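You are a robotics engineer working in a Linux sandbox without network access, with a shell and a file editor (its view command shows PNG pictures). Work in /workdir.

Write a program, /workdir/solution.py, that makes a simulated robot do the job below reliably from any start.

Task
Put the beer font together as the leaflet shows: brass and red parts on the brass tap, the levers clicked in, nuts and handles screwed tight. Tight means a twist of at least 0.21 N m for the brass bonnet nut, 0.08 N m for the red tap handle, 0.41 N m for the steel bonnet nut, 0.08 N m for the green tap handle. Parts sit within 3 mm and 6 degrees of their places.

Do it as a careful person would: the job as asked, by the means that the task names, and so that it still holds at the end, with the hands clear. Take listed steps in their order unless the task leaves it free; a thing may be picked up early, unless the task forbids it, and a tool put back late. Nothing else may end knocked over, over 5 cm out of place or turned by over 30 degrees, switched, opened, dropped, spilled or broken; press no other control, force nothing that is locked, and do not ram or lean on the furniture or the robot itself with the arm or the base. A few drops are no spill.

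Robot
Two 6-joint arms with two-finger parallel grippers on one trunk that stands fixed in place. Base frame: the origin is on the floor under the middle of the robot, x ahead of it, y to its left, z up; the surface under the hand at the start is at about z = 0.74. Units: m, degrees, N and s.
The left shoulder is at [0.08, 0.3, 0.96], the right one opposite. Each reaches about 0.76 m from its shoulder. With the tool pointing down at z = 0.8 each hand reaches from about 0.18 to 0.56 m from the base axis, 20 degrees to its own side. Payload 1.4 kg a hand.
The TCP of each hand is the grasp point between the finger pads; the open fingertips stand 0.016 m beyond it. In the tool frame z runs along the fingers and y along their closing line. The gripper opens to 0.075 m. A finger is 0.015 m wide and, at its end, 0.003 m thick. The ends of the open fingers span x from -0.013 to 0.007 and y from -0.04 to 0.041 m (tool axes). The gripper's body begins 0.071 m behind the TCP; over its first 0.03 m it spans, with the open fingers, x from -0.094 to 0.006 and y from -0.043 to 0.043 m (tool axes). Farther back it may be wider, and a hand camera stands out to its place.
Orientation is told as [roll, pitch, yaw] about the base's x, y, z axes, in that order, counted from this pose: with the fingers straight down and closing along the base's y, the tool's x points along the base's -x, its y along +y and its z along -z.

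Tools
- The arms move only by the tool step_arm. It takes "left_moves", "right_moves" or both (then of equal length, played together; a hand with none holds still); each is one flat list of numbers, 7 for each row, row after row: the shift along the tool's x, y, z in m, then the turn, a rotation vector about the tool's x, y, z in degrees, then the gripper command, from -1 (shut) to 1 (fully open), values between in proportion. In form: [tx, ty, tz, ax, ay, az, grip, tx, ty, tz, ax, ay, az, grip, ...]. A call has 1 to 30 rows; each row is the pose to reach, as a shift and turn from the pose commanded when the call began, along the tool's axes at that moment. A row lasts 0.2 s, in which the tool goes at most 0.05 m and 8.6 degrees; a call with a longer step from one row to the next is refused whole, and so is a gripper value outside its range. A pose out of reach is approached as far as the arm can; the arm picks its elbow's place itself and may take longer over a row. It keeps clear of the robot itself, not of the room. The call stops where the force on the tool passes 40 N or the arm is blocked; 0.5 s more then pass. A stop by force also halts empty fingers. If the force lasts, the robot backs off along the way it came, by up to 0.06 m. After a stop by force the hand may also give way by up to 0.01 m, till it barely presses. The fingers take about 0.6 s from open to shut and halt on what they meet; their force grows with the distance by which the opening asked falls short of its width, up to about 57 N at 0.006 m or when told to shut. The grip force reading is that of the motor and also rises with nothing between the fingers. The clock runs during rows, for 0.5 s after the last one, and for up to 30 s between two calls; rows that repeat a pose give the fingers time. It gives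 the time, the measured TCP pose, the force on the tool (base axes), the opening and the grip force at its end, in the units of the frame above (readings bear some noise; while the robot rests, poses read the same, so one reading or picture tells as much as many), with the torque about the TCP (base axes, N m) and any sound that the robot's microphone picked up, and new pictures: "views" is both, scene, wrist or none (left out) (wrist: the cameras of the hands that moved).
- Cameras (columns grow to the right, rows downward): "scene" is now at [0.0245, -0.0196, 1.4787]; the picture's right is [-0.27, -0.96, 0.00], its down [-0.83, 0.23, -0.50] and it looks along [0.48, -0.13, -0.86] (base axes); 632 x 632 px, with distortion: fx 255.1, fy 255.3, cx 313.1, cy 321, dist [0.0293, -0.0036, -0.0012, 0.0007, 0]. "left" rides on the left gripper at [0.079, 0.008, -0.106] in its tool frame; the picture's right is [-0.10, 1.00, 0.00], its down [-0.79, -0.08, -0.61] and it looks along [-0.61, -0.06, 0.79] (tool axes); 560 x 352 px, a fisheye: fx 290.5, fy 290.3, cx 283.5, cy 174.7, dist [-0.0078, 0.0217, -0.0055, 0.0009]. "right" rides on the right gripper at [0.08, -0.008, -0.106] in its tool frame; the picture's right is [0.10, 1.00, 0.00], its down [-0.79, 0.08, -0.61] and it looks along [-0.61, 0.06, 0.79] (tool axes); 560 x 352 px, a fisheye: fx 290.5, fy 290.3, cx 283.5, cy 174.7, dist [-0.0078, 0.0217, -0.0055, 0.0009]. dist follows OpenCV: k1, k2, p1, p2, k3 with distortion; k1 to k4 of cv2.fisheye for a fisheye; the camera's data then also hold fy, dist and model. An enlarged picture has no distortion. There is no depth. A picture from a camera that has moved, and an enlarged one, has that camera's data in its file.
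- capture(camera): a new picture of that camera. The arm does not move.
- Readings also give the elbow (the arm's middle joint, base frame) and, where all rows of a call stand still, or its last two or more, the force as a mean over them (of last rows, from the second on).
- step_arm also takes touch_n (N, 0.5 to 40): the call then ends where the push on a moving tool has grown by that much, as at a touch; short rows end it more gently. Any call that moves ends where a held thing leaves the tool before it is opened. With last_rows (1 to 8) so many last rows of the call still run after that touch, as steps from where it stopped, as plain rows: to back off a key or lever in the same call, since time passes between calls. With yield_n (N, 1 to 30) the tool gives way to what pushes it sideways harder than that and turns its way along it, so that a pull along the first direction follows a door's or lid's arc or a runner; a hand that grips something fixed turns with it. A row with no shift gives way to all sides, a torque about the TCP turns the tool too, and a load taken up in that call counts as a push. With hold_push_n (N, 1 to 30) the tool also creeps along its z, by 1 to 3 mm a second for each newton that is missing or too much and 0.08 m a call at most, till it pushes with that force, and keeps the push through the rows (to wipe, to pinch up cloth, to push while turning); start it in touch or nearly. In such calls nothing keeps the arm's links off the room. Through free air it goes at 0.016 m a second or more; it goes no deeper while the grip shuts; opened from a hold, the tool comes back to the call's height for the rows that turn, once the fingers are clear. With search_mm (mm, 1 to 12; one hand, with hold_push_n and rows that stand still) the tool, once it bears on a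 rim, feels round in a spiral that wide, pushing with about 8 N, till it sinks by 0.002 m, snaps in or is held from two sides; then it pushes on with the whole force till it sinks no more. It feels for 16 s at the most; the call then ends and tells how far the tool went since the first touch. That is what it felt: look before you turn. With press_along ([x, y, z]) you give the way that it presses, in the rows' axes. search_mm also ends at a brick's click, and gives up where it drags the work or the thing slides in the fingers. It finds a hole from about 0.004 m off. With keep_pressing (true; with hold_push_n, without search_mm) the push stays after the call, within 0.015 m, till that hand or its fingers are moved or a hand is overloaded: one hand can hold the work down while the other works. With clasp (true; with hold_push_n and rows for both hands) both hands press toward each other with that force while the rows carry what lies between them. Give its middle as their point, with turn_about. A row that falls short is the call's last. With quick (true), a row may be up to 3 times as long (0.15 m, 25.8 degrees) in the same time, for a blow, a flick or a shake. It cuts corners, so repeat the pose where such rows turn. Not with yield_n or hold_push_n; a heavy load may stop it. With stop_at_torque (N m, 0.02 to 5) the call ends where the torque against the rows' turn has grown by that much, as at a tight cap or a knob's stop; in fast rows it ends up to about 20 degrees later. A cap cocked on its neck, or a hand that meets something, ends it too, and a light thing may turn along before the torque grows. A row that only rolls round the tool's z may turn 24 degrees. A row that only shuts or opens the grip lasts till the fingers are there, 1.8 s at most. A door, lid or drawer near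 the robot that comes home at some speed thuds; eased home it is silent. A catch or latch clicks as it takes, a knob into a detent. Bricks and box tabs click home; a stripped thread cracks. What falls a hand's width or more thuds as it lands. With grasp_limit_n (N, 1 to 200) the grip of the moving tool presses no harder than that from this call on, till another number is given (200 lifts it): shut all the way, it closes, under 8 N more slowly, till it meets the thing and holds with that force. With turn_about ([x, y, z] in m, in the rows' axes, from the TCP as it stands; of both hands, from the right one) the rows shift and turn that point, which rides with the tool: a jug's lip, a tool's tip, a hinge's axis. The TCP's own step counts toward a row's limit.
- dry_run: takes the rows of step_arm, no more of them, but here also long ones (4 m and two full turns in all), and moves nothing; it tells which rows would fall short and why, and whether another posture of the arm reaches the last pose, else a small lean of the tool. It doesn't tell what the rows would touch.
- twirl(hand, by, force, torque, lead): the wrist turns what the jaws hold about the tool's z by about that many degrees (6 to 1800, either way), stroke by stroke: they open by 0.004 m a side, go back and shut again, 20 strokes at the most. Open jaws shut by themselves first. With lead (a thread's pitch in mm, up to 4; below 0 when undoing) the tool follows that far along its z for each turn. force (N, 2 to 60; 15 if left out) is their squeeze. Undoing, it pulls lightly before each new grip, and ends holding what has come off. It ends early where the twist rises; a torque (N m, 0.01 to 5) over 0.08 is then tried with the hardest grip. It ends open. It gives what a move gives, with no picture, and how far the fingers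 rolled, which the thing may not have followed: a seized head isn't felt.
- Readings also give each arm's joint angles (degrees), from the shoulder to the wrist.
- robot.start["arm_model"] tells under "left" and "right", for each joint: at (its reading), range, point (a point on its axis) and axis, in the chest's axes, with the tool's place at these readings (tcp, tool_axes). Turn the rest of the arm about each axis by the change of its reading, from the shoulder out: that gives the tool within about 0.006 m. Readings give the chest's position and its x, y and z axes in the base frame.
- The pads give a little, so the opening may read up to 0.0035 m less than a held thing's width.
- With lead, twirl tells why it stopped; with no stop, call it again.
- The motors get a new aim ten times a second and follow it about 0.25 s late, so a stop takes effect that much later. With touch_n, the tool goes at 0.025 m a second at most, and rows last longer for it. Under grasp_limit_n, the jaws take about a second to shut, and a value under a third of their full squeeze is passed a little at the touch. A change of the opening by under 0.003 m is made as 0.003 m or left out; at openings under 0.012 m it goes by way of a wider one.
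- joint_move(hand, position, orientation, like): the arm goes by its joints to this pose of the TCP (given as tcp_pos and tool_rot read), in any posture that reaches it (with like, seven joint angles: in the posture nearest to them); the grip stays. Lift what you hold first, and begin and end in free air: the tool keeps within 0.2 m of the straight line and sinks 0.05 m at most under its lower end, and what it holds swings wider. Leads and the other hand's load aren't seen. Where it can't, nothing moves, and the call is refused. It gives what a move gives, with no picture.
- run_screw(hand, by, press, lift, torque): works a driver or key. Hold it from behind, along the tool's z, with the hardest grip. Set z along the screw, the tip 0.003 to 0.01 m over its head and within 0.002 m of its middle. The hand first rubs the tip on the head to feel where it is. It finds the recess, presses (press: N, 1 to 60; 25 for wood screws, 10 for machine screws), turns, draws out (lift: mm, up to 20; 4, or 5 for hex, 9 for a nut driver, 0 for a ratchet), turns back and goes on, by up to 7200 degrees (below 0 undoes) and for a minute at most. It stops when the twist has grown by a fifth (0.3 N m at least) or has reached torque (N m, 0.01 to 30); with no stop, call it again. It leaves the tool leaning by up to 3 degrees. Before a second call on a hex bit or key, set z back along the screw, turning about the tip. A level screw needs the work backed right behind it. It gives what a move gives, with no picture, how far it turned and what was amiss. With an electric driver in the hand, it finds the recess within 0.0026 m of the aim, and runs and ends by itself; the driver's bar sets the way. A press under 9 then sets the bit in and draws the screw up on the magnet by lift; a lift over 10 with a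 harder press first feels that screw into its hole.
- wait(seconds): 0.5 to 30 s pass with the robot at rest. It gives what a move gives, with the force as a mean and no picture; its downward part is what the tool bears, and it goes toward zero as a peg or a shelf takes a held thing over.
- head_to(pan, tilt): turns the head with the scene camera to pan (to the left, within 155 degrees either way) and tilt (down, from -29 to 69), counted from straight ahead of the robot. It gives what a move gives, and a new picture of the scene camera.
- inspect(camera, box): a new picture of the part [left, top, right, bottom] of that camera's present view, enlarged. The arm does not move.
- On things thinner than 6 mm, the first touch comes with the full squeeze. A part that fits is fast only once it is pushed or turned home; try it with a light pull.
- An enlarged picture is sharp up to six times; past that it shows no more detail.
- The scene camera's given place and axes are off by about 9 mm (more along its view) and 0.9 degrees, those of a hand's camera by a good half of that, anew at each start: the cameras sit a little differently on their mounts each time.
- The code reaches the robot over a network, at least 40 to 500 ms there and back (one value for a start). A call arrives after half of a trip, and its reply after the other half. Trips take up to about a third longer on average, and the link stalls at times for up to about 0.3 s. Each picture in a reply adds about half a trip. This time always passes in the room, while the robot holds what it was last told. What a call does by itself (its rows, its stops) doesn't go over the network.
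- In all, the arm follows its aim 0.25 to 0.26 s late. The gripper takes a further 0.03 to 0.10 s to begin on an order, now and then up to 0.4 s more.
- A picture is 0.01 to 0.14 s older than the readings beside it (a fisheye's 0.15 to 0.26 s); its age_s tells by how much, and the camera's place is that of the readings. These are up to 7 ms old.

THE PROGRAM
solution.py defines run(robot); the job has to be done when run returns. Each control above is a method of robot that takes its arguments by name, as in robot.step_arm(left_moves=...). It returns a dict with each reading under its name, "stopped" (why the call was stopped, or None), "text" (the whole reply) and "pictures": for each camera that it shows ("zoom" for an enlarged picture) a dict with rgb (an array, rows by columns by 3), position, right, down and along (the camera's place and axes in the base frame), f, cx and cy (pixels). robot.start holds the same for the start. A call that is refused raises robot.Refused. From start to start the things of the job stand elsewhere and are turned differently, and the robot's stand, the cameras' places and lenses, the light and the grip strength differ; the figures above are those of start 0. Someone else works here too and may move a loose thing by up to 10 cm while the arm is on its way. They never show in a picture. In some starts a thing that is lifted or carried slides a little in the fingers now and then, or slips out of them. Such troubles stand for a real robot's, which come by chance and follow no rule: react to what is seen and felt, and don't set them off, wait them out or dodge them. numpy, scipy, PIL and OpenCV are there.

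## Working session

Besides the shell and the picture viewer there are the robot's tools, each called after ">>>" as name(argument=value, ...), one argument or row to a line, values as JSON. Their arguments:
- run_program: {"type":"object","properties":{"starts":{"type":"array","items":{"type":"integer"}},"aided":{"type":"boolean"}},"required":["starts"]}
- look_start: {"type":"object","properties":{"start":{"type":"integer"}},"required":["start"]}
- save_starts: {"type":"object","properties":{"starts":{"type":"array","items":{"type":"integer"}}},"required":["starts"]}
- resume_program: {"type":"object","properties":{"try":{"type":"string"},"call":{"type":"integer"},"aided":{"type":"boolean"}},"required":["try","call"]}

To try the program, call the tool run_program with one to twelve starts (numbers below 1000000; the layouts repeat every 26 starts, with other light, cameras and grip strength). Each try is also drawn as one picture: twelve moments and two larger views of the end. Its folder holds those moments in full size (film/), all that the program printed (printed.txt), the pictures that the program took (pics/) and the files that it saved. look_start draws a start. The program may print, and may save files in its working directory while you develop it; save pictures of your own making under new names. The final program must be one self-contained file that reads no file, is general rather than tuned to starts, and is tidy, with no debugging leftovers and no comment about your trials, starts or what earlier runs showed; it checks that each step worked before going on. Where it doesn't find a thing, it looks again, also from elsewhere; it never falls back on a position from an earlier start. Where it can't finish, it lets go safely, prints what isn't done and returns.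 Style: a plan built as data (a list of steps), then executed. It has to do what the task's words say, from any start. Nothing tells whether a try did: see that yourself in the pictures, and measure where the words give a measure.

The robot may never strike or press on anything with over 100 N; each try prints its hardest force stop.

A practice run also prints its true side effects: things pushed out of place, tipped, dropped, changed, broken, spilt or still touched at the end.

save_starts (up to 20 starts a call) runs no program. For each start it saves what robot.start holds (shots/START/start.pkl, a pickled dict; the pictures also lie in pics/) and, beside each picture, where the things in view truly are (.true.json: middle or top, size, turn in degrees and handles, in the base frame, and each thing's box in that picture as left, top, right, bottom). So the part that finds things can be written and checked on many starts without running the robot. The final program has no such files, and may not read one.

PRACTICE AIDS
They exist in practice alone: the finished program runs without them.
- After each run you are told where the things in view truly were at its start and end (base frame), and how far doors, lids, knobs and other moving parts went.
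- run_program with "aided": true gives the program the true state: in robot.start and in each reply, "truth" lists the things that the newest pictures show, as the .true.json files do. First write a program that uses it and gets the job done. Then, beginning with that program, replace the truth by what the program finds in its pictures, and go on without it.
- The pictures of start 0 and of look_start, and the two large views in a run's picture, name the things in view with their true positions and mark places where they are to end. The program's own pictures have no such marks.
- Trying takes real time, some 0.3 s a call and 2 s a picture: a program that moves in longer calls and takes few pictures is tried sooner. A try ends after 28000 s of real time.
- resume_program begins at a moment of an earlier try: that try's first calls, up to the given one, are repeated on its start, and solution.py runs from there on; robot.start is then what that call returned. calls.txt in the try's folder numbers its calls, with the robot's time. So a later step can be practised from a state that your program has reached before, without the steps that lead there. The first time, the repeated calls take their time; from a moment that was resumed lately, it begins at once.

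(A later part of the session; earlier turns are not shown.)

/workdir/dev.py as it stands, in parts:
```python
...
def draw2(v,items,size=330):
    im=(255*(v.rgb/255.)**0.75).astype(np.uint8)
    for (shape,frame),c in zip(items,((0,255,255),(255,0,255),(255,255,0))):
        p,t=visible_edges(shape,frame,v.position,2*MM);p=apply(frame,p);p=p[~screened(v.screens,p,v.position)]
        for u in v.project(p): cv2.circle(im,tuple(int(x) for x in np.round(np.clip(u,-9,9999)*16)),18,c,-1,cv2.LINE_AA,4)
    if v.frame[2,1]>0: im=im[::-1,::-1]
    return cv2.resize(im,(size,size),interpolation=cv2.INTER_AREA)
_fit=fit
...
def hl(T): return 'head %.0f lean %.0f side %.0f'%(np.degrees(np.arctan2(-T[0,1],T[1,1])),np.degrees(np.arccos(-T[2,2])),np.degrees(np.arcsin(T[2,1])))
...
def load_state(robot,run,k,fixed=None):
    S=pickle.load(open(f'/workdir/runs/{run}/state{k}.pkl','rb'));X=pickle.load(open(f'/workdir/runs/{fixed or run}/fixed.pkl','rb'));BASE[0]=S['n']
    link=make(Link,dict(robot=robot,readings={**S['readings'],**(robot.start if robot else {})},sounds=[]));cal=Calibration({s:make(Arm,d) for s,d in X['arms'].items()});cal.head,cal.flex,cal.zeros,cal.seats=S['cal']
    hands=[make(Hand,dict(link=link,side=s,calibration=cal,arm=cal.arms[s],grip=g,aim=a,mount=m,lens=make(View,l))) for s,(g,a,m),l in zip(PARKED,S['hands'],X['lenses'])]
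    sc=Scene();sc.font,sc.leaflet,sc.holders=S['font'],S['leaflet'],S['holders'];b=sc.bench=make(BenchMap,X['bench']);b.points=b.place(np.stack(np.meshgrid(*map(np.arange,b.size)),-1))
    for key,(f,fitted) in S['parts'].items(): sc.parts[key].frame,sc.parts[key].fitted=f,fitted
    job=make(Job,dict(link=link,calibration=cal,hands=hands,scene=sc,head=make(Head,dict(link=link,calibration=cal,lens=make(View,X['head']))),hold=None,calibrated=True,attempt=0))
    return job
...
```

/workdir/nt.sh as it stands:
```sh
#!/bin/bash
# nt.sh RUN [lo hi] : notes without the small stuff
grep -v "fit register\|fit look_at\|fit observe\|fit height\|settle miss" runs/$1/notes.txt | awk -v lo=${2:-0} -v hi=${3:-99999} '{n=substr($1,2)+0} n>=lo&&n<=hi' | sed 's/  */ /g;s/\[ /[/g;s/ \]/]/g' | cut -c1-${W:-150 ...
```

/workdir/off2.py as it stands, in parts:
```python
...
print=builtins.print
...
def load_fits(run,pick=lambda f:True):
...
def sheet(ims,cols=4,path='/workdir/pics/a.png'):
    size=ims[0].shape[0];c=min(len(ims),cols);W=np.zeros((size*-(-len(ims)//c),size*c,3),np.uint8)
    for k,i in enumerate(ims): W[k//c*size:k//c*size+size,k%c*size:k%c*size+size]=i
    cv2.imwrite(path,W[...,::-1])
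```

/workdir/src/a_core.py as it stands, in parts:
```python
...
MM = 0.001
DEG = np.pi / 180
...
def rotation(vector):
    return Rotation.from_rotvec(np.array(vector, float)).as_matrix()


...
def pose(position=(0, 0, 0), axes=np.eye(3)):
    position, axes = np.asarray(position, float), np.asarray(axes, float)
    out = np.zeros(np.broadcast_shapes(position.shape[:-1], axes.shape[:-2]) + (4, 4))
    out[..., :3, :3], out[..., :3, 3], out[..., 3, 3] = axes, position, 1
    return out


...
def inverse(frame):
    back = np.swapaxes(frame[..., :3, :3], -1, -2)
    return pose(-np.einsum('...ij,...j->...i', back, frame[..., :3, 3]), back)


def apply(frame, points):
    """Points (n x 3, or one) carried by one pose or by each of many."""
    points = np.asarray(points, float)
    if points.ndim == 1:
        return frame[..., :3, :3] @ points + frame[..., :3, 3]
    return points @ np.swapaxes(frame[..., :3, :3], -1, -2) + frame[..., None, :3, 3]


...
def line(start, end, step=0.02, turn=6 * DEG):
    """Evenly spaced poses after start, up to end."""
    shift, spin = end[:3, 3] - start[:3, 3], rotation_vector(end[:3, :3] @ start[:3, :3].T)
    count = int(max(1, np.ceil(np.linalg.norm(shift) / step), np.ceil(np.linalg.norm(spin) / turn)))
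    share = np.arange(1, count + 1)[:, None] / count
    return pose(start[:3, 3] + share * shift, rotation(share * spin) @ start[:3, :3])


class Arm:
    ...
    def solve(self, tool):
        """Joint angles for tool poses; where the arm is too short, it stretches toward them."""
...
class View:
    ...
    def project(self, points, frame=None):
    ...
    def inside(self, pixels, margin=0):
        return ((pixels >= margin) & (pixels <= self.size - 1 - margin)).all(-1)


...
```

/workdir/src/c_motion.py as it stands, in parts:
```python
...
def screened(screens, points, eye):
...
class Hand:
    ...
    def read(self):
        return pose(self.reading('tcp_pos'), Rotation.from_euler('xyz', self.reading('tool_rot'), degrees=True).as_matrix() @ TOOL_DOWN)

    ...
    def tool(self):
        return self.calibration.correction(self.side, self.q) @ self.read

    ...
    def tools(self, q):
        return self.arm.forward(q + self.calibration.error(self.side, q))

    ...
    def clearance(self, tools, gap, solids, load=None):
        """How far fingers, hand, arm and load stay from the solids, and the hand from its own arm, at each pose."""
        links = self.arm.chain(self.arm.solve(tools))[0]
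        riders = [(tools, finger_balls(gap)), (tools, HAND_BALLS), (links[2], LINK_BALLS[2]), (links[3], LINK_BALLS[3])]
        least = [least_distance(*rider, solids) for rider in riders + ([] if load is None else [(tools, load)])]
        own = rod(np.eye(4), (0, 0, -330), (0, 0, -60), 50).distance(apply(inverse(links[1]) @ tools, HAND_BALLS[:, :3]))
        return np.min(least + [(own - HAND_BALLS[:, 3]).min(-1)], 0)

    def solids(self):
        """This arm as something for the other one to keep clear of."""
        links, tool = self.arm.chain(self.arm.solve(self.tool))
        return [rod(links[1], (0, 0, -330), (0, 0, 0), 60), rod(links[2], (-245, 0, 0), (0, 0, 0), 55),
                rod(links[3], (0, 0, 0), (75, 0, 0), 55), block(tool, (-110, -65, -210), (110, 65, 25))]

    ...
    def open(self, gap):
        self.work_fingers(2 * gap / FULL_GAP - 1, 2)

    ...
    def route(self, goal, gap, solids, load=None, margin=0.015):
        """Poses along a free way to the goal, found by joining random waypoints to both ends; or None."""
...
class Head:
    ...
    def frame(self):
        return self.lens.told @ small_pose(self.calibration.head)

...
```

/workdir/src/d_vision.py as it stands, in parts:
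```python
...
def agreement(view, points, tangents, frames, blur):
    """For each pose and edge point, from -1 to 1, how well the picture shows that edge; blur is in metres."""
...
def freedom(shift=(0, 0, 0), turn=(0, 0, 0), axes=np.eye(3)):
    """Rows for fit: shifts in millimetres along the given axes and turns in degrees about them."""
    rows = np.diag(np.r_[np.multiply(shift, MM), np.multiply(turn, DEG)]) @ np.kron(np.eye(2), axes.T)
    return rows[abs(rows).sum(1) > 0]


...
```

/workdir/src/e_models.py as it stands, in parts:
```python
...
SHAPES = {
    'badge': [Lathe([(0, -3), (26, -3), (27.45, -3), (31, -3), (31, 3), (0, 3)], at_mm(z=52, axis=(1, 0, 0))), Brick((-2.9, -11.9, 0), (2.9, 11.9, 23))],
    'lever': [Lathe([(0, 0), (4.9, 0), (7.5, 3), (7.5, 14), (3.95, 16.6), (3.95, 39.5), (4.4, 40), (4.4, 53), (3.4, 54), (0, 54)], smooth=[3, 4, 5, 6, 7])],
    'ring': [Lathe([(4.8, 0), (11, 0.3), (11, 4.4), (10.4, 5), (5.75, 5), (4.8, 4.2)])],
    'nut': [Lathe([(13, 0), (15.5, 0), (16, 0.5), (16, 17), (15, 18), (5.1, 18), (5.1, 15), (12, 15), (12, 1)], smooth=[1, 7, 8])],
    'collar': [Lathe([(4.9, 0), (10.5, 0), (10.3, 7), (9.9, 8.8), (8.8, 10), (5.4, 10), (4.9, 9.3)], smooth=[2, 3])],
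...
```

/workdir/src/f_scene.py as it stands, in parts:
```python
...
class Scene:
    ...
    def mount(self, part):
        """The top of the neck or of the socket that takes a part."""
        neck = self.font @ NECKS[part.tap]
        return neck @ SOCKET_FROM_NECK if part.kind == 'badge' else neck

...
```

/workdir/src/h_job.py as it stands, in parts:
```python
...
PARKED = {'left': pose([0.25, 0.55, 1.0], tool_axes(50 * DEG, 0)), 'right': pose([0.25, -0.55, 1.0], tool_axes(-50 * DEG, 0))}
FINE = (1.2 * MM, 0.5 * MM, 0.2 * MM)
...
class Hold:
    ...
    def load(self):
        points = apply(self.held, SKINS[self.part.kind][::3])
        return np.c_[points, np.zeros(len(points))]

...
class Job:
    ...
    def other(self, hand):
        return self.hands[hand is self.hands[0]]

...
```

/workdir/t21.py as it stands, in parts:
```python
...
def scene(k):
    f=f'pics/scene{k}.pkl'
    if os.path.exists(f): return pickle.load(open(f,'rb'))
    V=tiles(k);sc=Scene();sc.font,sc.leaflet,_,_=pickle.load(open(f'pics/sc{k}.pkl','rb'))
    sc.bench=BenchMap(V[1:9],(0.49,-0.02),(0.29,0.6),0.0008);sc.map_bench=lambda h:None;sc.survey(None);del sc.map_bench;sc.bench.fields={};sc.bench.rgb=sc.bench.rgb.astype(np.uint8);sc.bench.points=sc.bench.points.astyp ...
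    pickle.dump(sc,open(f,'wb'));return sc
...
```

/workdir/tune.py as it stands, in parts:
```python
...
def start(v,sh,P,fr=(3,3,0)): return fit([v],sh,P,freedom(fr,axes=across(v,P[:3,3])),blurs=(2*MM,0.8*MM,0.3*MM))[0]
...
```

```bash
cd /workdir; cat > t60.py <<'X'
exec(open('off2.py').read())
run,n,side=sys.argv[1],int(sys.argv[2]),sys.argv[3]
L=pickle.load(open(f'runs/{run}/log.pkl','rb'))
job=load_state(None,run,int(sys.argv[4]))
h=job.hands[side=='right'];A=h.arm
print('limits',A.limits/DEG)
for k in range(n-3,n):
    print(k+1,L[k]['call'],[a for a in L[k]['args']],L[k][side+'_joint angles'],L[k][side+'_tcp_pos'],L[k][side+'_contact_force'])
d=L[n-1];p=L[n-2]
job.link.readings.update(p);start=h.read
rows=np.array(d['args'][side+'_moves']).reshape(-1,7)
T=start@pose(rows[:,:3],rotation(rows[:,3:6]*DEG))
oth=job.other(h)
for i,t in enumerate(T):
    q=A.solve(t);tt_=h.tools(q)
    print(i+1,q/DEG,t[:3,3]*1000,'clear scene %.0f other %.0f'%(h.clearance(tt_[None],h.gap,job.scene.solids())[0]*1000,h.clearance(tt_[None],h.gap,oth.solids())[0]*1000))
print(d['text'][:700])
X
python3 t60.py 038_start4 296 right 5; python3 t60.py 038_start11 821 left 16 | tail -22
```

```text
limits [[-148.  173.]
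 [ -88.  118.]
 [   2.  175.]
 [ -88.   88.]
 [   2.  178.]
 [-118.  118.]]
294 step_arm ['left_moves'] [-56.0, 20.4, 0.0, 76.4, 86.2, 87.2, 1.0] [0.2386, -0.5486, 1.0008] [-0.2, -0.3, -0.2]
295 step_arm ['right_moves'] [-16.3, -22.6, 0.0, 94.3, 23.0, 95.6, -10.3] [0.4055, -0.4257, 1.2749] [0.6, -0.1, 0.7]
296 step_arm ['right_moves'] [28.1, -35.7, 0.0, 67.3, 31.1, 136.5, -1.6] [0.2325, -0.3456, 1.4612] [-0.6, -0.4, -0.4]
1 [-21.8 -21.9  95.6  23.3  92.5 -14. ] [ 399.1 -455.1 1259.7] clear scene 30 other 30
2 [-27.4 -21.3  97.   23.5  89.5 -17.8] [ 389.5 -484.1 1244.6] clear scene 30 other 30
3 [-32.9 -20.7  98.4  23.7  86.5 -21.6] [ 376.9 -512.3 1229.6] clear scene 30 other 30
4 [-33.8 -22.2  98.6  21.8  85.  -15.6] [ 374.4 -507.1 1244.2] clear scene 30 other 30
5 [-33.5 -23.8  98.4  19.8  84.2  -8.8] [ 373.9 -495.6 1262.4] clear scene 30 other 30
6 [-33.2 -25.4  98.3  17.9  83.3  -2.1] [ 372.3 -483.4 1281.1] clear scene 30 other 30
7 [-33.  -27.1  98.1  15.9  82.5   4.7] [ 369.6 -470.5 1300.1] clear scene 30 other 30
8 [-32.7 -28.7  98.   14.   81.6  11.4] [ 365.5 -456.9 1319.4] clear scene 30 other 30
9 [-32.4 -30.3  97.8  12.1  80.8  18.1] [ 360.1 -442.7 1338.7] clear scene 30 other 30
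10 [-32.1 -31.8  96.1  11.5  80.1  23. ] [ 349.8 -427.9 1362.4] clear scene 30 other 30
11 [-31.9 -32.6  91.5  14.4  79.9  22.7] [ 333.  -416.1 1388.8] clear scene 30 other 30
12 [-31.7 -33.4  86.9  17.2  79.8  22.3] [ 314.5 -403.2 1413.5] clear scene 30 other 30
13 [-31.2 -34.2  82.3  20.1  79.9  21.7] [ 294.5 -389.1 1436.3] clear scene 30 other 30
14 [-30.2 -35.   77.6  23.   80.4  21. ] [ 273.1 -374.1 1457. ] clear scene 30 other 30
15 [-27.3 -35.8  72.9  26.1  82.6  19.2] [ 250.4 -358.1 1475.5] clear scene 30 other 30
16 [ 32.7 -36.5  70.3  24.1 140.9  -7.1] [ 233.4 -346.1 1464.9] clear scene 30 other 30
17 [ 100.3  -12.3   57.6  245.   142.  -142.1] [ 216.4 -334.1 1454.2] clear scene 30 other 30
18 [ 112.3    3.    30.7  242.7  128.9 -152. ] [ 199.4 -322.  1443.5] clear scene 30 other 30
19 [ 116.1   10.8   17.8  238.5  122.8 -155.6] [ 182.4 -310.  1432.8] clear scene 30 other 30
20 [ 117.7   11.8   17.8  229.2  118.6 -157.9] [ 165.4 -298.  1422.2] clear scene 30 other 30
21 [ 118.5   12.2   17.8  220.6  115.  -159.4] [ 148.4 -286.  1411.5] clear scene 30 other 30
22 [ 118.8   12.4   17.8  212.7  111.7 -160.5] [ 131.4 -273.9 1400.8] clear scene 30 other 30
23 [ 119.    12.2   17.8  205.3  108.4 -161.1] [ 114.3 -261.9 1390.2] clear scene 30 other 30
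24 [ 119.1   11.9   17.8  198.2  105.1 -161.2] [  97.3 -249.9 1379.5] clear scene 30 other 30
25 [ 119.2   11.3   17.8  191.5  101.8 -160.9] [  80.3 -237.9 1368.8] clear scene 30 other 30
26 [ 119.5   10.6   17.8  184.9   98.5 -160. ] [  63.3 -225.8 1358.1] clear scene 30 other 30
27 [ 120.1    9.8   17.8  178.5   95.3 -158.5] [  46.3 -213.8 1347.5] clear scene 30 other 30
28 [ 120.9    9.    17.8  172.    92.2 -156.3] [  29.3 -201.8 1336.8] clear scene 30 other 30
29 [ 122.2    8.    17.8  165.5   89.5 -153.3] [  12.3 -189.8 1326.1] clear scene 30 other 30
30 [ 124.     7.1   17.8  158.9   87.4 -149.4] [  -4.7 -177.8 1315.4] clear scene 30 other 30
clock: 465.1
left_tcp_pos: [0.4713, 0.0641, 1.048]
left_tool_rot: [0.6, -35.3, -4.0]
left_contact_force: [0.9, -0.6, 0.7]
left_wrist_torque: [0.01, 0.02, 0.01]
left_finger_gap: 0.0308
left_gripper_force: 28.5
left_joint angles: [33.6, 27.9, 0.0, 57.7, 63.1, 107.1, 25.0]
left_elbow: [0.1791, 0.2208, 1.1931]
right_tcp_pos: [0.2325, -0.3456, 1.4612]
right_tool_rot: [135.8, -64.0, -154.4]
right_contact_force: [-0.6, -0.4, -0.4]
right_wrist_torque: [-0.02, 0.03, -0.03]
right_finger_gap: 0.0748
right_gripper_force: 0.0
right_joint angles: [28.1, -35.7, 0.0, 67.3, 31.1, 136.5, -1.6]
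right_elbow: [-0.0581, -0.363, 1.174]
right hand out of reach, approached as far as the arm can: row 17 (row 17: the 
limits [[-148.  173.]
 [ -88.  118.]
 [   2.  175.]
 [ -88.   88.]
 [   2.  178.]
 [-118.  118.]]Traceback (most recent call last):
  File "/workdir/t60.py", line 8, in <module>
    print(k+1,L[k]['call'],[a for a in L[k]['args']],L[k][side+'_joint angles'],L[k][side+'_tcp_pos'],L[k][side+'_contact_force'])
                                                     ~~~~^^^^^^^^^^^^^^^^^^^^^^
KeyError: 'left_joint angles'
```

```bash
cd /workdir; python3 t60.py 038_start8 358 left 7 | tail -n +7; grep -n "^35[5-9]\|^ *35[5-9]" runs/038_start8/calls.txt | cut -c1-200
```

```text
355:355 663.7 s inspect
356:356 664.3 s inspect
357:357 667.7 s step_arm
358:358 669.6 s step_arm
359:359 670.6 s joint_moveTraceback (most recent call last):
  File "/workdir/t60.py", line 8, in <module>
    print(k+1,L[k]['call'],[a for a in L[k]['args']],L[k][side+'_joint angles'],L[k][side+'_tcp_pos'],L[k][side+'_contact_force'])
                                                     ~~~~^^^^^^^^^^^^^^^^^^^^^^
KeyError: 'left_joint angles'
```

```bash
cd /workdir; python3 - <<'X'
s=open('t60.py').read()
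s=s.replace("for k in range(n-3,n):\n    print(","for k in range(n-3,n):\n  if side+'_tcp_pos' in L[k]:  print(")
s=s.replace("job.link.readings.update(p);","[job.link.readings.update(x) for x in L[:n-1]];").replace("print(d['text'][:700])","").replace("print('limits',A.limits/DEG)\n","")
open('t60.py','w').write(s)
X
python3 t60.py 038_start11 821 left 16 | cut -c1-150 | sed -n '1,4p;24,40p';python3 t60.py 038_start8 358 left 7 | cut -c1-150
```

```text
820 step_arm ['right_moves'] [50.0, 29.1, 0.0, 109.5, -54.8, 105.4, -0.6] [0.4754, -0.1252, 1.0279] [1.0, 0.0, 0.5]
821 step_arm ['left_moves'] [36.0, -36.1, 0.0, 81.1, -37.6, 134.0, -13.3] [0.1821, 0.363, 1.5685] [0.5, -0.5, 0.4]
1 [ 48.9  27.4 108.3 -53.4 106.1  -0.1] [ 484.6 -116.7 1049.1] clear scene 17 other 30
2 [ 48.   25.1 107.2 -52.6 107.   -0. ] [ 491.4 -106.7 1076.8] clear scene 15 other 30
22 [ 30.1 -19.5  85.4 -37.2 124.9   2.1] [ 341.8  245.2 1527.7] clear scene 30 other 30
23 [ 29.2 -21.7  84.4 -36.4 125.8   2.3] [ 320.1  264.6 1540.1] clear scene 30 other 30
24 [ 28.2 -24.   83.3 -35.6 126.7   2.4] [ 297.4  283.7 1551.1] clear scene 30 other 30
25 [ 27.3 -26.2  82.2 -34.8 127.6   2.6] [ 273.5  302.2 1560.7] clear scene 30 other 30
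26 [ 26.3 -28.5  81.1 -33.9 128.4   2.9] [ 248.7  320.2 1568.9] clear scene 30 other 30
27 [ 25.2 -30.7  80.1 -32.9 129.3   3.3] [ 223.1  337.7 1575.7] clear scene 30 other 30
28 [ 23.7 -33.   78.9 -31.5 130.1   4.2] [ 196.6  354.4 1581. ] clear scene 30 other 30
29 [ 71.3 -28.8  77.5 286.6 130.5 -62.4] [ 185.   360.3 1565.6] clear scene 30 other 30
30 [ 175.5  -20.7   69.7  266.1   62.7 -150.3] [ 173.5  366.3 1550.3] clear scene 30 other 30
357 step_arm ['right_moves'] [48.0, 25.2, 0.0, 95.3, -0.2, 133.1, 18.9] [0.4916, -0.0249, 0.9865] [1.2, -1.6, -0.1]
358 step_arm ['left_moves'] [31.3, 23.0, 0.0, 91.5, 12.6, 97.2, 19.6] [0.5226, 0.0257, 0.9772] [-1.3, 0.9, -0.7]
1 [ 43.6  25.2  94.6   2.6 130.9  17.3] [510.8   7.4 981.9] clear scene -0 other 27
2 [ 39.3  25.   93.8   6.3 129.   16.4] [525.8  42.2 977.9] clear scene 23 other 30
3 [ 34.9  24.8  92.9   9.9 127.1  15.4] [537.5  77.8 974.2] clear scene 30 other 30
4 [ 30.6  24.7  92.1  13.6 125.2  14.4] [545.9 114.1 970.8] clear scene 30 other 30
5 [ 26.2  24.5  91.3  17.3 123.3  13.5] [551.1 150.5 967.7] clear scene 30 other 30
6 [ 21.9  24.3  90.4  21.  121.4  12.5] [553.  186.7 964.9] clear scene 30 other 30
7 [ 17.5  24.1  89.6  24.7 119.5  11.5] [551.6 222.5 962.4] clear scene 30 other 30
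8 [ 13.2  23.9  88.8  28.4 117.6  10.6] [547.2 257.6 960.4] clear scene 30 other 30
9 [  8.9  23.7  88.   32.  115.7   9.6] [539.8 291.5 958.7] clear scene 30 other 30
10 [  4.5  23.5  87.2  35.7 113.8   8.7] [529.6 324.  957.6] clear scene 30 other 30
11 [  0.2  23.3  86.4  39.4 111.9   7.7] [516.7 354.9 956.9] clear scene 30 other 30
12 [ -4.1  23.   85.6  43.  110.    6.8] [501.5 384.  956.7] clear scene 30 other 30
13 [ -8.4  22.8  84.8  46.7 108.1   5.8] [484.2 411.  957. ] clear scene 30 other 30
14 [-13.9  22.6  83.8  51.2 105.7   4.6] [460.  441.5 958.3] clear scene 30 other 30
15 [-19.3  22.3  82.8  55.8 103.3   3.4] [433.3 468.4 960.4] clear scene 30 other 30
16 [-24.7  22.   81.9  60.4 100.9   2.2] [404.8 491.4 963.5] clear scene 30 other 30
17 [-30.1  21.7  81.   64.9  98.5   1. ] [375.  510.3 967.5] clear scene 30 other 30
18 [-35.6  21.4  80.   69.5  96.   -0.2] [344.7 525.3 972.6] clear scene 30 other 30
19 [-41.   21.1  79.1  74.   93.6  -1.4] [314.2 536.4 978.6] clear scene 30 other 30
20 [-47.5  20.7  78.1  79.4  90.7  -2.9] [278.4 544.8 987.2] clear scene 30 other 30
21 [-54.1  20.3  77.   84.9  87.7  -4.3] [244.  548.3 997.2] clear scene 30 other 30
```

```bash
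cd /workdir; cat > t61.py <<'X'
exec(open('off2.py').read())
run,n,side='038_start8',358,'left'
L=pickle.load(open(f'runs/{run}/log.pkl','rb'))
job=load_state(None,run,7)
h=job.hands[0];[job.link.readings.update(x) for x in L[:n-1]]
S=job.scene.solids()
print(h.gap,h.tool[:3,3],job.scene.mount(job.scene.parts['nut','brass'])[:3,3]*1000,hl(h.tool))
way=h.route(PARKED['left'],h.gap,S+job.other(h).solids())
P=np.concatenate([[h.tool],line(h.tool,way[0],0.004),line(way[0],way[1],0.004)])
for t in P:
    c=[h.clearance(t[None],h.gap,[s])[0] for s in S];k=int(np.argmin(c))
    print(t[:3,3]*1000,'%.1f'%(c[k]*1000),k,S[k].frame[:3,3]*1000,S[k].half*1000)
print(L[n-1]['text'][:900])
X
python3 t61.py
```

```text
0.0448 [ 0.5 -0.   1. ] [530.6 -41.6 976.2] head -1 lean 70 side 0
[481.7 -40.2 993.3] 23.9 42 [530.6 -41.6 977.2] [16. 16.  9.]
[483.6 -36.9 992.9] 20.4 42 [530.6 -41.6 977.2] [16. 16.  9.]
[485.5 -33.6 992.5] 17.0 42 [530.6 -41.6 977.2] [16. 16.  9.]
[487.4 -30.3 992.1] 13.8 42 [530.6 -41.6 977.2] [16. 16.  9.]
[489.3 -27.  991.7] 10.7 42 [530.6 -41.6 977.2] [16. 16.  9.]
[491.2 -23.7 991.3] 8.0 42 [530.6 -41.6 977.2] [16. 16.  9.]
[493.2 -20.4 990.9] 5.6 42 [530.6 -41.6 977.2] [16. 16.  9.]
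[495.1 -17.1 990.5] 3.5 42 [530.6 -41.6 977.2] [16. 16.  9.]
[497.  -13.8 990.1] 2.0 42 [530.6 -41.6 977.2] [16. 16.  9.]
[498.9 -10.5 989.7] 1.2 42 [530.6 -41.6 977.2] [16. 16.  9.]
[500.8  -7.2 989.4] 0.7 42 [530.6 -41.6 977.2] [16. 16.  9.]
[502.4  -3.8 989. ] 1.7 42 [530.6 -41.6 977.2] [16. 16.  9.]
[504.1  -0.4 988.6] 3.7 42 [530.6 -41.6 977.2] [16. 16.  9.]
[505.7   3.1 988.2] 6.2 42 [530.6 -41.6 977.2] [16. 16.  9.]
[507.3   6.5 987.8] 9.1 42 [530.6 -41.6 977.2] [16. 16.  9.]
[508.9   9.9 987.4] 12.0 42 [530.6 -41.6 977.2] [16. 16.  9.]
[510.6  13.3 987. ] 14.3 42 [530.6 -41.6 977.2] [16. 16.  9.]
[512.2  16.8 986.6] 16.6 42 [530.6 -41.6 977.2] [16. 16.  9.]
[513.8  20.2 986.2] 19.2 42 [530.6 -41.6 977.2] [16. 16.  9.]
[515.4  23.6 985.7] 22.0 42 [530.6 -41.6 977.2] [16. 16.  9.]
[517.1  27.1 985.3] 24.6 42 [530.6 -41.6 977.2] [16. 16.  9.]
clock: 669.6
left_tcp_pos: [0.5226, 0.0257, 0.9772]
left_tool_rot: [-18.2, -50.9, 0.6]
left_contact_force: [-1.3, 0.9, -0.7]
left_wrist_torque: [0.02, 0.02, 0.01]
left_finger_gap: 0.0479
left_gripper_force: 0.1
left_joint angles: [31.3, 23.0, 0.0, 91.5, 12.6, 97.2, 19.6]
left_elbow: [0.165, 0.236, 1.203]
right_tcp_pos: [0.5033, -0.1534, 1.051]
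right_tool_rot: [-4.9, -65.2, 85.9]
right_contact_force: [-1.4, 0.2, 0.8]
right_wrist_torque: [0.03, 0.02, 0.0]
right_finger_gap: 0.03
right_gripper_force: 0.0
right_joint angles: [2.1, 27.0, 0.0, 69.3, 59.9, 27.1, -65.9]
right_elbow: [0.2, -0.2949, 1.195]
left joints allow a turn about the tool's z of: [140.0, -100.0]
chest position: [0.0, 0.0, 0.9601]
chest axes: [[1.0, 0.0004, 0.0], [-0.0004, 1.0, 0.0], [0.0, 0.0, 1.0]]
head pan, tilt: [-0.1, 60.0]
stops so far: 1, the hardest at 42 N
stopped in row 6 (left hand): the force on the tool passed it
```

```bash
cd /workdir; cat >> t61.py <<'X'
print('----')
thin_out=lambda s,t:t
P=h.route(PARKED['left'],h.gap,S+job.other(h).solids())
print(h.tool[:3,3]*1000,h.tools(h.q)[:3,3]*1000)
for t in P[:10]:
    c=[h.clearance(t[None],h.gap,[s])[0] for s in S];k=int(np.argmin(c))
    print(t[:3,3]*1000,'%.1f'%(c[k]*1000),k,S[k].frame[:3,3]*1000,S[k].half*1000)
print(h.clearance(PARKED['left'][None],h.gap,S+job.other(h).solids()),h.clearance(h.tool[None],h.gap,job.other(h).solids()))
X
python3 t61.py | sed -n '/----/,$p'
```

```text
----
[481.7 -40.2 993.3] [481.5 -40.2 993.5]
[481.5 -40.2 993.5] 24.2 42 [530.6 -41.6 977.2] [16. 16.  9.]
[486.6 -32.1 992.5] 15.4 42 [530.6 -41.6 977.2] [16. 16.  9.]
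[491.5 -23.9 991.4] 7.8 42 [530.6 -41.6 977.2] [16. 16.  9.]
[496.3 -15.6 990.4] 2.6 42 [530.6 -41.6 977.2] [16. 16.  9.]
[500.8  -7.2 989.4] 0.7 42 [530.6 -41.6 977.2] [16. 16.  9.]
[505.2   1.2 988.3] 4.7 42 [530.6 -41.6 977.2] [16. 16.  9.]
[509.3   9.8 987.3] 11.8 42 [530.6 -41.6 977.2] [16. 16.  9.]
[513.3  18.4 986.3] 17.6 42 [530.6 -41.6 977.2] [16. 16.  9.]
[517.1  27.1 985.3] 24.6 42 [530.6 -41.6 977.2] [16. 16.  9.]
[520.7  35.8 984.4] 30.0 0 [ 614.8 -106.   748.7] [41.  41.   3.5]
[0.] [-0.]
```

```bash
cd /workdir; grep -E "on tap|spotter|height_on" runs/038_start12/notes.txt | awk '{n=substr($1,2)+0} n>=505&&n<=640' | cut -c1-150; python3 - <<'X'
import pickle,cv2,numpy as np
ims=[]
for run,ns in (('038_start12',(514,552)),('038_start10',(548,585))):
    ims+=[cv2.resize(cv2.imdecode(j,1),(330,330)) for n,j in pickle.load(open(f'runs/{run}/shots.pkl','rb')) if n in ns]
W=np.vstack([np.hstack(ims[:4]),np.hstack(ims[4:8])]);cv2.imwrite('pics/a.png',W)
X
```

```text
[511]   spotter head 69 lean 77 side 0
[514]     fit height_on_tap 0.48 d [-0.1 -0.2  1. ] r [ 0.2  0.2 -0. ] 0.2s
[514]     fit height_on_tap 0.48 d [ 0.5 -0.  -0.8] r [0.1 0.3 0. ] 0.2s
[514]     fit height_on_tap 0.54 d [ 0.3 -0.   1.1] r [ 0.1  0.2 -0. ] 0.2s
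[514]     fit height_on_tap 0.55 d [ 0.3 -0.   0.1] r [ 0.2  0.2 -0. ] 0.2s
[514]     fit height_on_tap 0.56 d [ 0.4 -0.  -0.6] r [ 0.2  0.1 -0. ] 0.2s
[514]   on tap 27.9 (20.5) score 0.56 true [0.528, 0.022, 1.044] yaw 99.0 tilt 0
[549]   spotter head 79 lean 64 side -0
[552]     fit height_on_tap 0.50 d [-0.  -0.2  0.5] r [ 0.3 -0.1 -0. ] 0.2s
[552]     fit height_on_tap 0.51 d [-0.1 -0.2 -0.7] r [0.3 0.1 0. ] 0.1s
[552]     fit height_on_tap 0.54 d [-0.1 -0.2  0.4] r [0.1 0.3 0. ] 0.1s
[552]     fit height_on_tap 0.56 d [ 0.1 -0.1 -0.2] r [ 0.3  0.2 -0. ] 0.1s
[552]     fit height_on_tap 0.55 d [ 0.1 -0.  -0.7] r [ 0.3  0.1 -0. ] 0.1s
[552]   on tap 26.3 (20.5) score 0.56 true [0.528, 0.022, 1.044] yaw 99.0 tilt 0
[587]   spotter head 80 lean 77 side -1
[590]     fit height_on_tap 0.49 d [-0.  -0.2  0.3] r [0.2 0.2 0. ] 0.2s
[590]     fit height_on_tap 0.50 d [ 0.1 -0.2 -0.8] r [ 0.2  0.3 -0. ] 0.2s
[590]     fit height_on_tap 0.53 d [ 0.3 -0.2  0.5] r [0.1 0.3 0. ] 0.2s
[590]     fit height_on_tap 0.55 d [ 0.3 -0.1 -0.2] r [ 0.1  0.3 -0. ] 0.2s
[590]     fit height_on_tap 0.54 d [ 0.3 -0.  -0.6] r [ 0.2  0.3 -0. ] 0.2s
[590]   on tap 26.3 (20.5) score 0.55 true [0.528, 0.022, 1.044] yaw 99.0 tilt 0
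[624]   spotter head 80 lean 78 side -0
[627]     fit height_on_tap 0.50 d [ 0.1 -0.2  0.5] r [0.3 0.1 0. ] 0.2s
[627]     fit height_on_tap 0.50 d [-0.  -0.2 -0.9] r [0.  0.3 0. ] 0.2s
[627]     fit height_on_tap 0.50 d [ 0.2 -0.1  0.3] r [ 0.2  0.3 -0. ] 0.2s
[627]     fit height_on_tap 0.53 d [ 0.2 -0.1 -0.2] r [0.2 0.4 0. ] 0.2s
[627]     fit height_on_tap 0.53 d [ 0.2 -0.1 -0.6] r [ 0.2  0.4 -0. ] 0.2s
[627]   on tap 21.0 (20.5) score 0.50 true [0.528, 0.022, 1.044] yaw 99.0 tilt 0
[639]   spotter head -30 lean 64 side 0
```

View /workdir/pics/a.png

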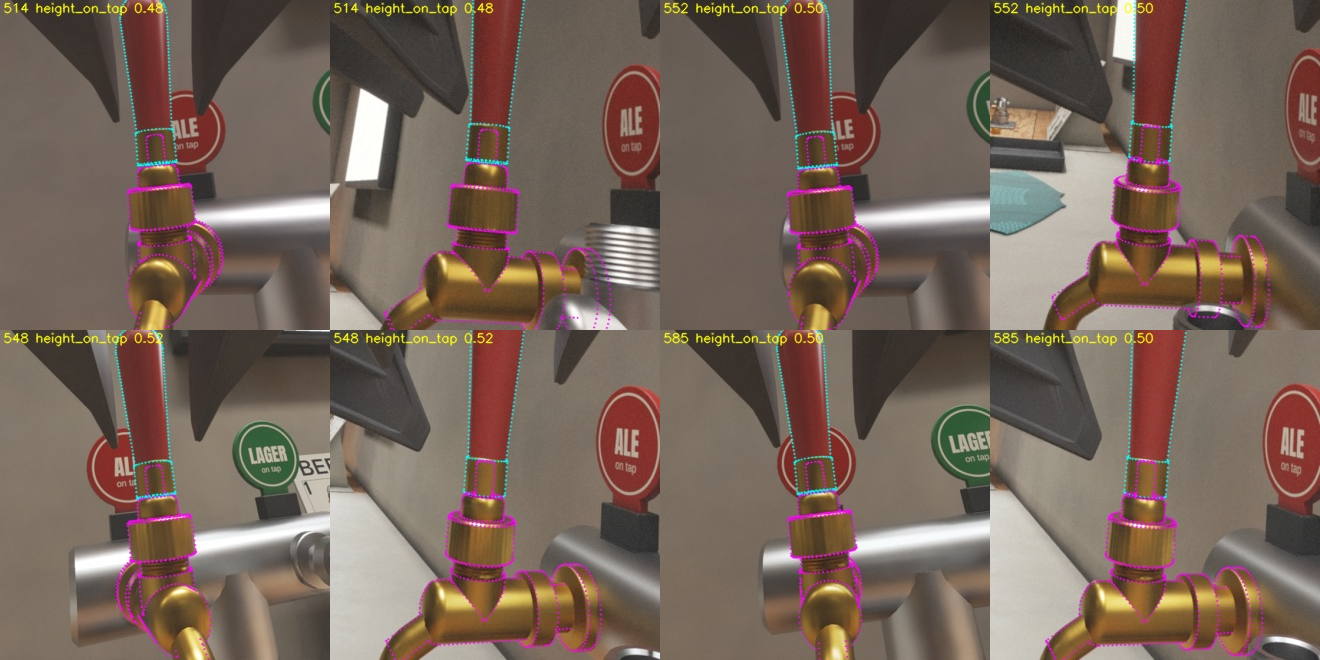

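```bash
cd /workdir; cat > t62.py <<'X'
exec(open('off2.py').read())
F=[]
for run,ns in (('038_start12',(514,552,590,627)),('038_start10',(548,585)),('038_start4',range(2000)),('038_start8',range(2000)),('038_start11',range(2000))):
    fs=load_fits(run,lambda f:f['who']=='height_on_tap' and f['n'] in ns and len(f['shape'])==2 and f['shape'][0][1]['corners'][:,1].max()>0.09)
    seen=set()
    for f in fs:
        if f['n'] not in seen: seen.add(f['n']);F.append(f)
print(len(F))
# radial profile: for each z, score of both flanks as function of radius
zs=np.arange(2,92,6);rs=np.arange(7.5,15,0.1);acc=np.zeros((len(zs),len(rs),2));cnt=np.zeros((len(zs),2))
for f in F:
    P,s=_fit(f['views'],SHAPES['handle'][1:],f['frame'],freedom((0.4,0.4,0.5),(1.5,1.5,0)),blurs=FINE[1:],cover=f['cover'])
    P=f['P']
    for v in f['views']:
        e=apply(inverse(P),v.position);a=np.arctan2(e[1],e[0]);d=np.hypot(e[0],e[1])
        for i,z in enumerate(zs):
            best=[]
            for k,sg in enumerate((1,-1)):
                pts=np.array([[r*MM*np.cos(a+sg*np.arccos(r*MM/d)),r*MM*np.sin(a+sg*np.arccos(r*MM/d)),(z+dz)*MM] for r in rs for dz in(-2,-1,0,1,2)])
                w=apply(P,pts)
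                if not v.inside(v.project(w),4).all() or screened(v.screens,w,v.position).any(): break
                sc=agreement(v,pts,np.tile([0,0,1.],(len(pts),1)),P[None],0.1*MM)[0].reshape(len(rs),5).mean(1)
                best.append((rs[sc.argmax()],sc.max()))
            if len(best)==2 and min(b[1] for b in best)>0.3: globals().setdefault('R',{}).setdefault(z,[]).append((best[0][0]+best[1][0])/2)
for z in sorted(R): print(z,len(R[z]),'%.2f'%np.median(R[z]),'model %.2f'%np.interp(z,[0,16,16.1,84,90],[10,10,9.3,13.9,13.1]))
X
python3 t62.py
```

```text
18
2 32 9.90 model 10.00
8 36 9.85 model 10.00
14 35 9.85 model 10.00
20 34 9.47 model 9.56
26 32 9.65 model 9.97
32 31 9.95 model 10.38
38 32 10.32 model 10.78
44 30 10.75 model 11.19
50 30 11.12 model 11.60
56 31 11.55 model 12.00
62 32 11.95 model 12.41
68 32 12.35 model 12.82
74 31 12.80 model 13.22
80 24 12.95 model 13.63
86 19 12.60 model 13.63
```

```bash
cd /workdir; W=150 ./nt.sh 038_start10 915 1010 | head -50; grep "fit register" runs/038_start10/notes.txt | awk '{n=substr($1,2)+0} n>=925&&n<=1030' | cut -c1-90
```

```text
[918] fit spot_on_bench 0.49 d [-0.6 1.8 0.1] r [-1.8 -0.4 -0.7] 0.2s
[921] squeeze 45 gap 23.2 F [-0.8 0.7 2.7] head 102 lean 22 side -20
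[925] spotter head -50 lean 90 side 1
[928] seen [7.9 -0.7 49.1] tilt [-1.2 -2.2] err [4.7 -5.8 -1.8] F [-0.6 -0.7 -1.] gap 23.2 true [0.479, -0.199, 1.077] yaw -136.0 tilt 1
[932] PRINT fit the green handle: the tap is not clearly in sight
[933] STEP 15 fit the green handle clock 1821.5 cpu 232
[936] spotter head -50 lean 64 side 0
[939] PRINT fit the green handle: the tap is not clearly in sight
[957] survey font [483.9 -129.2 738.3] 4 shan [8 8 -2]
[957] STEP 15 fit the green handle clock 1853.0 cpu 241
[957] way green handle right tap m 0.81 w 24 at [363.9 -280.4 758.5] take head 101 lean 22 side -20 leave head 40 lean 90 side 0
[962] fit spot_on_bench 0.54 d [-0.6 1. 0.] r [-0.4 -0.1 -0.4] 0.2s
[965] squeeze 45 gap 23.5 F [0.2 -2.1 -0.1] head 101 lean 22 side -20
[970] spotter head -60 lean 90 side 0
[973] PRINT fit the green handle: the tap is not clearly in sight
[974] STEP 15 fit the green handle clock 1902.1 cpu 244
[977] spotter head -40 lean 64 side 0
[980] PRINT fit the green handle: the tap is not clearly in sight
[998] survey font [483.9 -129.2 738.3] 4 shan [8 8 -2]
[998] STEP 15 fit the green handle clock 1934.1 cpu 253
[998] way green handle right tap m 0.47 w 24 at [362.3 -280.3 758.5] take head 100 lean 12 side -10 leave head 10 lean 104 side 0
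[1003] fit spot_on_bench 0.49 d [-0.4 1.2 0.1] r [-1.4 -0.2 -0.6] 0.2s
[1006] squeeze 45 gap 23.0 F [-0.6 1. -0.6] head 100 lean 11 side -10
[928]     fit register 0.21 d [ 0.4  0.7 -0.1] r [ 0.5  0.5 -0.1] 0.2s
[928]     fit register 0.39 d [ 0.5  0.1 -0.1] r [-0.4  0.5 -0.1] 0.3s
[932]     fit register 0.17 d [-0.3 -0.1  0. ] r [-0.2 -0.1  0. ] 0.2s
[939]     fit register 0.15 d [-3.5 -3.   1. ] r [ 0.3  0.3 -0.1] 0.1s
[973]     fit register 0.18 d [ 0.4  0.9 -0. ] r [ 0.2  0.2 -0.1] 0.1s
[980]     fit register 0.18 d [ 0.  -0.   0.4] r [ 0.3  0.2 -0.1] 0.1s
[1014]     fit register 0.39 d [-1.7 -0.6 -0.3] r [0.5 0.1 0. ] 0.1s
[1014]     fit register 0.37 d [-0.2  0.5  0.3] r [-0.1  0.2  0.1] 0.3s
[1018]     fit register 0.55 d [1.1 0.4 0.7] r [-0.1 -0.  -0. ] 0.2s
[1018]     fit register 0.38 d [0.1 0.5 0.4] r [-0.1  0.2  0. ] 0.3s
[1022]     fit register 0.53 d [ 0.1  0.  -0. ] r [0.1 0.  0. ] 0.2s
[1022]     fit register 0.38 d [-0.   0.8  0.4] r [-0.1  0.1  0. ] 0.3s
[1026]     fit register 0.58 d [-0.2  0.1 -0.1] r [-0. -0. -0.] 0.2s
[1026]     fit register 0.37 d [-0.   0.6  0.5] r [-0.1  0.1  0. ] 0.3s
[1030]     fit register 0.50 d [-1.1 -0.2 -0.7] r [0.1 0.  0. ] 0.2s
[1030]     fit register 0.37 d [-0.5  0.6  0.1] r [-0.1  0.1  0. ] 0.3s
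```

```bash
cd /workdir; cat > t63.py <<'X'
exec(open('off2.py').read())
F=load_fits('038_start10',lambda f:f['who']=='register' and f['n'] in(928,932,973,1018))
sheet([draw2(f['views'][0],[(f['shape'],f['P'])]+f['cover'],440) for f in F],3)
X
python3 t63.py
```

```text
(no output)
```

View /workdir/pics/a.png

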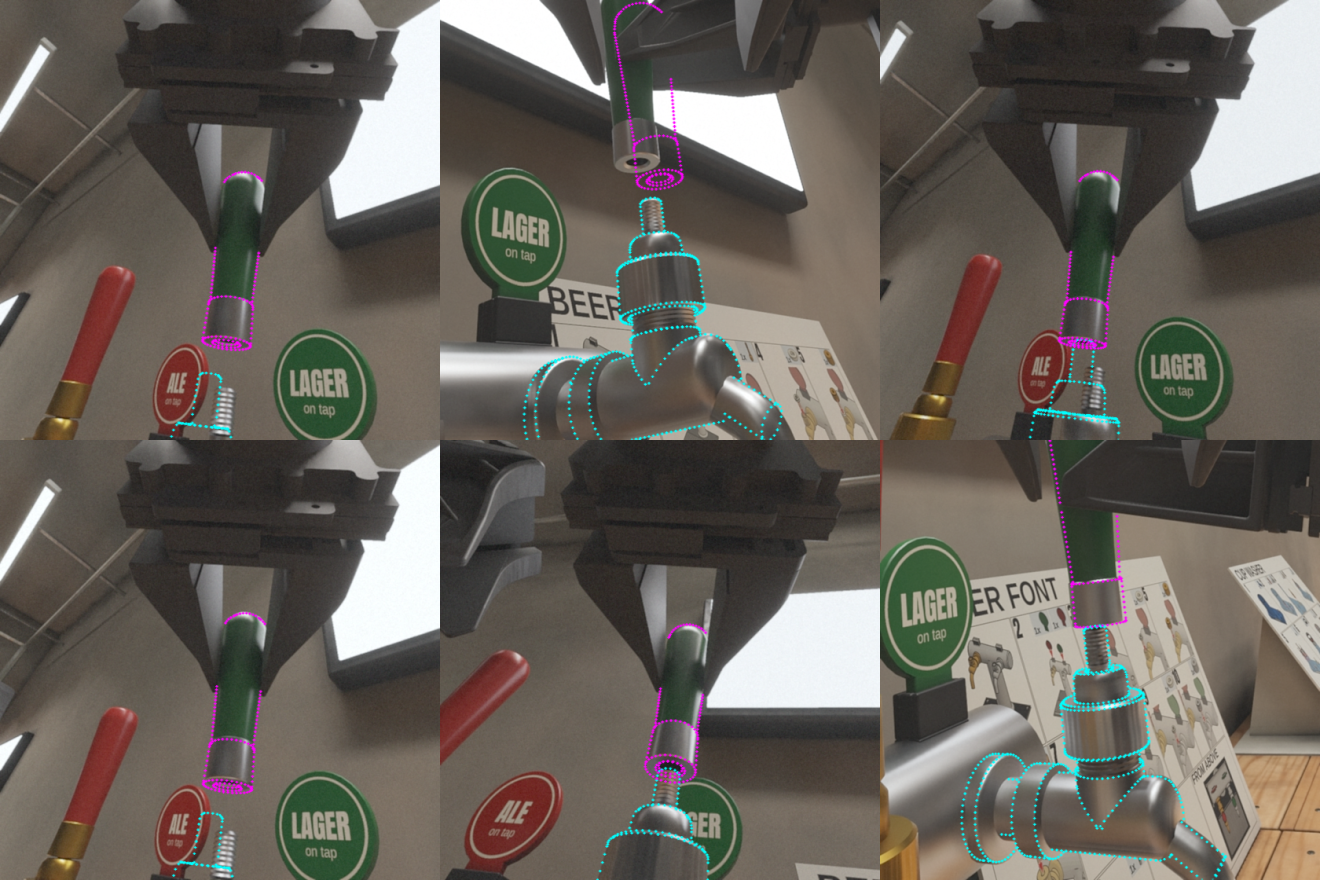

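```bash
cd /workdir; grep -B4 -A3 "left the tool\|slipped" runs/03[678]*/notes.txt | grep -v "fit \(reg\|obs\|hei\)\|settle" | grep "way\|left the\|slipped\|squeeze" | cut -c1-210; grep -h "heard" runs/038_start7/notes.txt | cut -c1-150 | head; ls pics | head -50
```

```text
runs/037_start9/notes.txt-[1133]     squeeze 45 gap 19.2 F [-1.3 -0.9  3.2] head 65 lean 3 side 1
runs/037_start9/notes.txt:[1135]   !! step_arm stopped in row 7 (right hand): the held thing left the tool; the commanded pose is now the measured one
runs/037_start9/notes.txt:[1136] PRINT fit the green handle: the arm did not get there: stopped in row 7 (right hand): the held thing left the tool; the commanded pose is now the measured one
runs/037_start9/notes.txt:[1138] PRINT fit the green handle: it slipped from the fingers
runs/038_start7/notes.txt-[639]     squeeze 30 gap 30.9 F [-1.8 -1.1  1.7] head 0 lean 47 side 0
runs/038_start7/notes.txt:[641]   !! step_arm stopped in row 5 (right hand): the held thing left the tool; the commanded pose is now the measured one
runs/038_start7/notes.txt:[642] PRINT fit the steel nut: the arm did not get there: stopped in row 5 (right hand): the held thing left the tool; the commanded pose is now the measured one
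runs/038_start7/notes.txt:[644] PRINT fit the steel nut: it slipped from the fingers
[219]   !! step_arm heard: snap
[581]   !! step_arm heard: snap
a.png
a13.png
a15.png
a7.png
all.png
b.png
ortho1.png
ortho2.png
ortho3.png
ortho4.png
ortho5.png
ortho6.png
reg_037_start1.pkl
reg_037_start2.pkl
reg_037_start3.pkl
reg_037_start5.pkl
reg_037_start6.pkl
reg_037_start9.pkl
sc10.pkl
sc11.pkl
sc12.pkl
sc13.pkl
sc14.pkl
sc15.pkl
sc30.pkl
sc31.pkl
sc32.pkl
sc7.pkl
sc8.pkl
sc9.pkl
scene10.pkl
scene11.pkl
scene12.pkl
scene13.pkl
scene14.pkl
scene15.pkl
scene30.pkl
scene31.pkl
scene32.pkl
scene7.pkl
scene8.pkl
scene9.pkl
sights0.pkl
sights1.pkl
sights2.pkl
sights3.pkl
sights4.pkl
sights5.pkl
sights6.pkl
tapviews.pkl
```

```bash
cd /workdir; ls runs/038_start10/pics | tail -3; python3 - <<'X'
import glob,json,numpy as np
# zoomed pictures in early runs that show the leaflet large
for r in ('002_start1','003_start0'):
    print(r,len(glob.glob(f'runs/{r}/pics/*.png')),sorted(glob.glob(f'runs/{r}/pics/*.png'))[:14])
X
cat runs/002_start1/calls.txt | head -30
```

```text
994_zoom.png
995_zoom.json
995_zoom.png
002_start1 3 ['runs/002_start1/pics/000_left.png', 'runs/002_start1/pics/000_right.png', 'runs/002_start1/pics/000_scene.png']
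003_start0 12 ['runs/003_start0/pics/000_left.png', 'runs/003_start0/pics/000_right.png', 'runs/003_start0/pics/000_scene.png', 'runs/003_start0/pics/003_scene.png', 'runs/003_start0/pics/004_zoom.png', 'runs/003_start0/pics/005_zoom.png', 'runs/003_start0/pics/006_zoom.png', 'runs/003_start0/pics/007_zoom.png', 'runs/003_start0/pics/008_zoom.png', 'runs/003_start0/pics/009_scene.png', 'runs/003_start0/pics/010_zoom.png', 'runs/003_start0/pics/011_zoom.png']cat: runs/002_start1/calls.txt: No such file or directory
```

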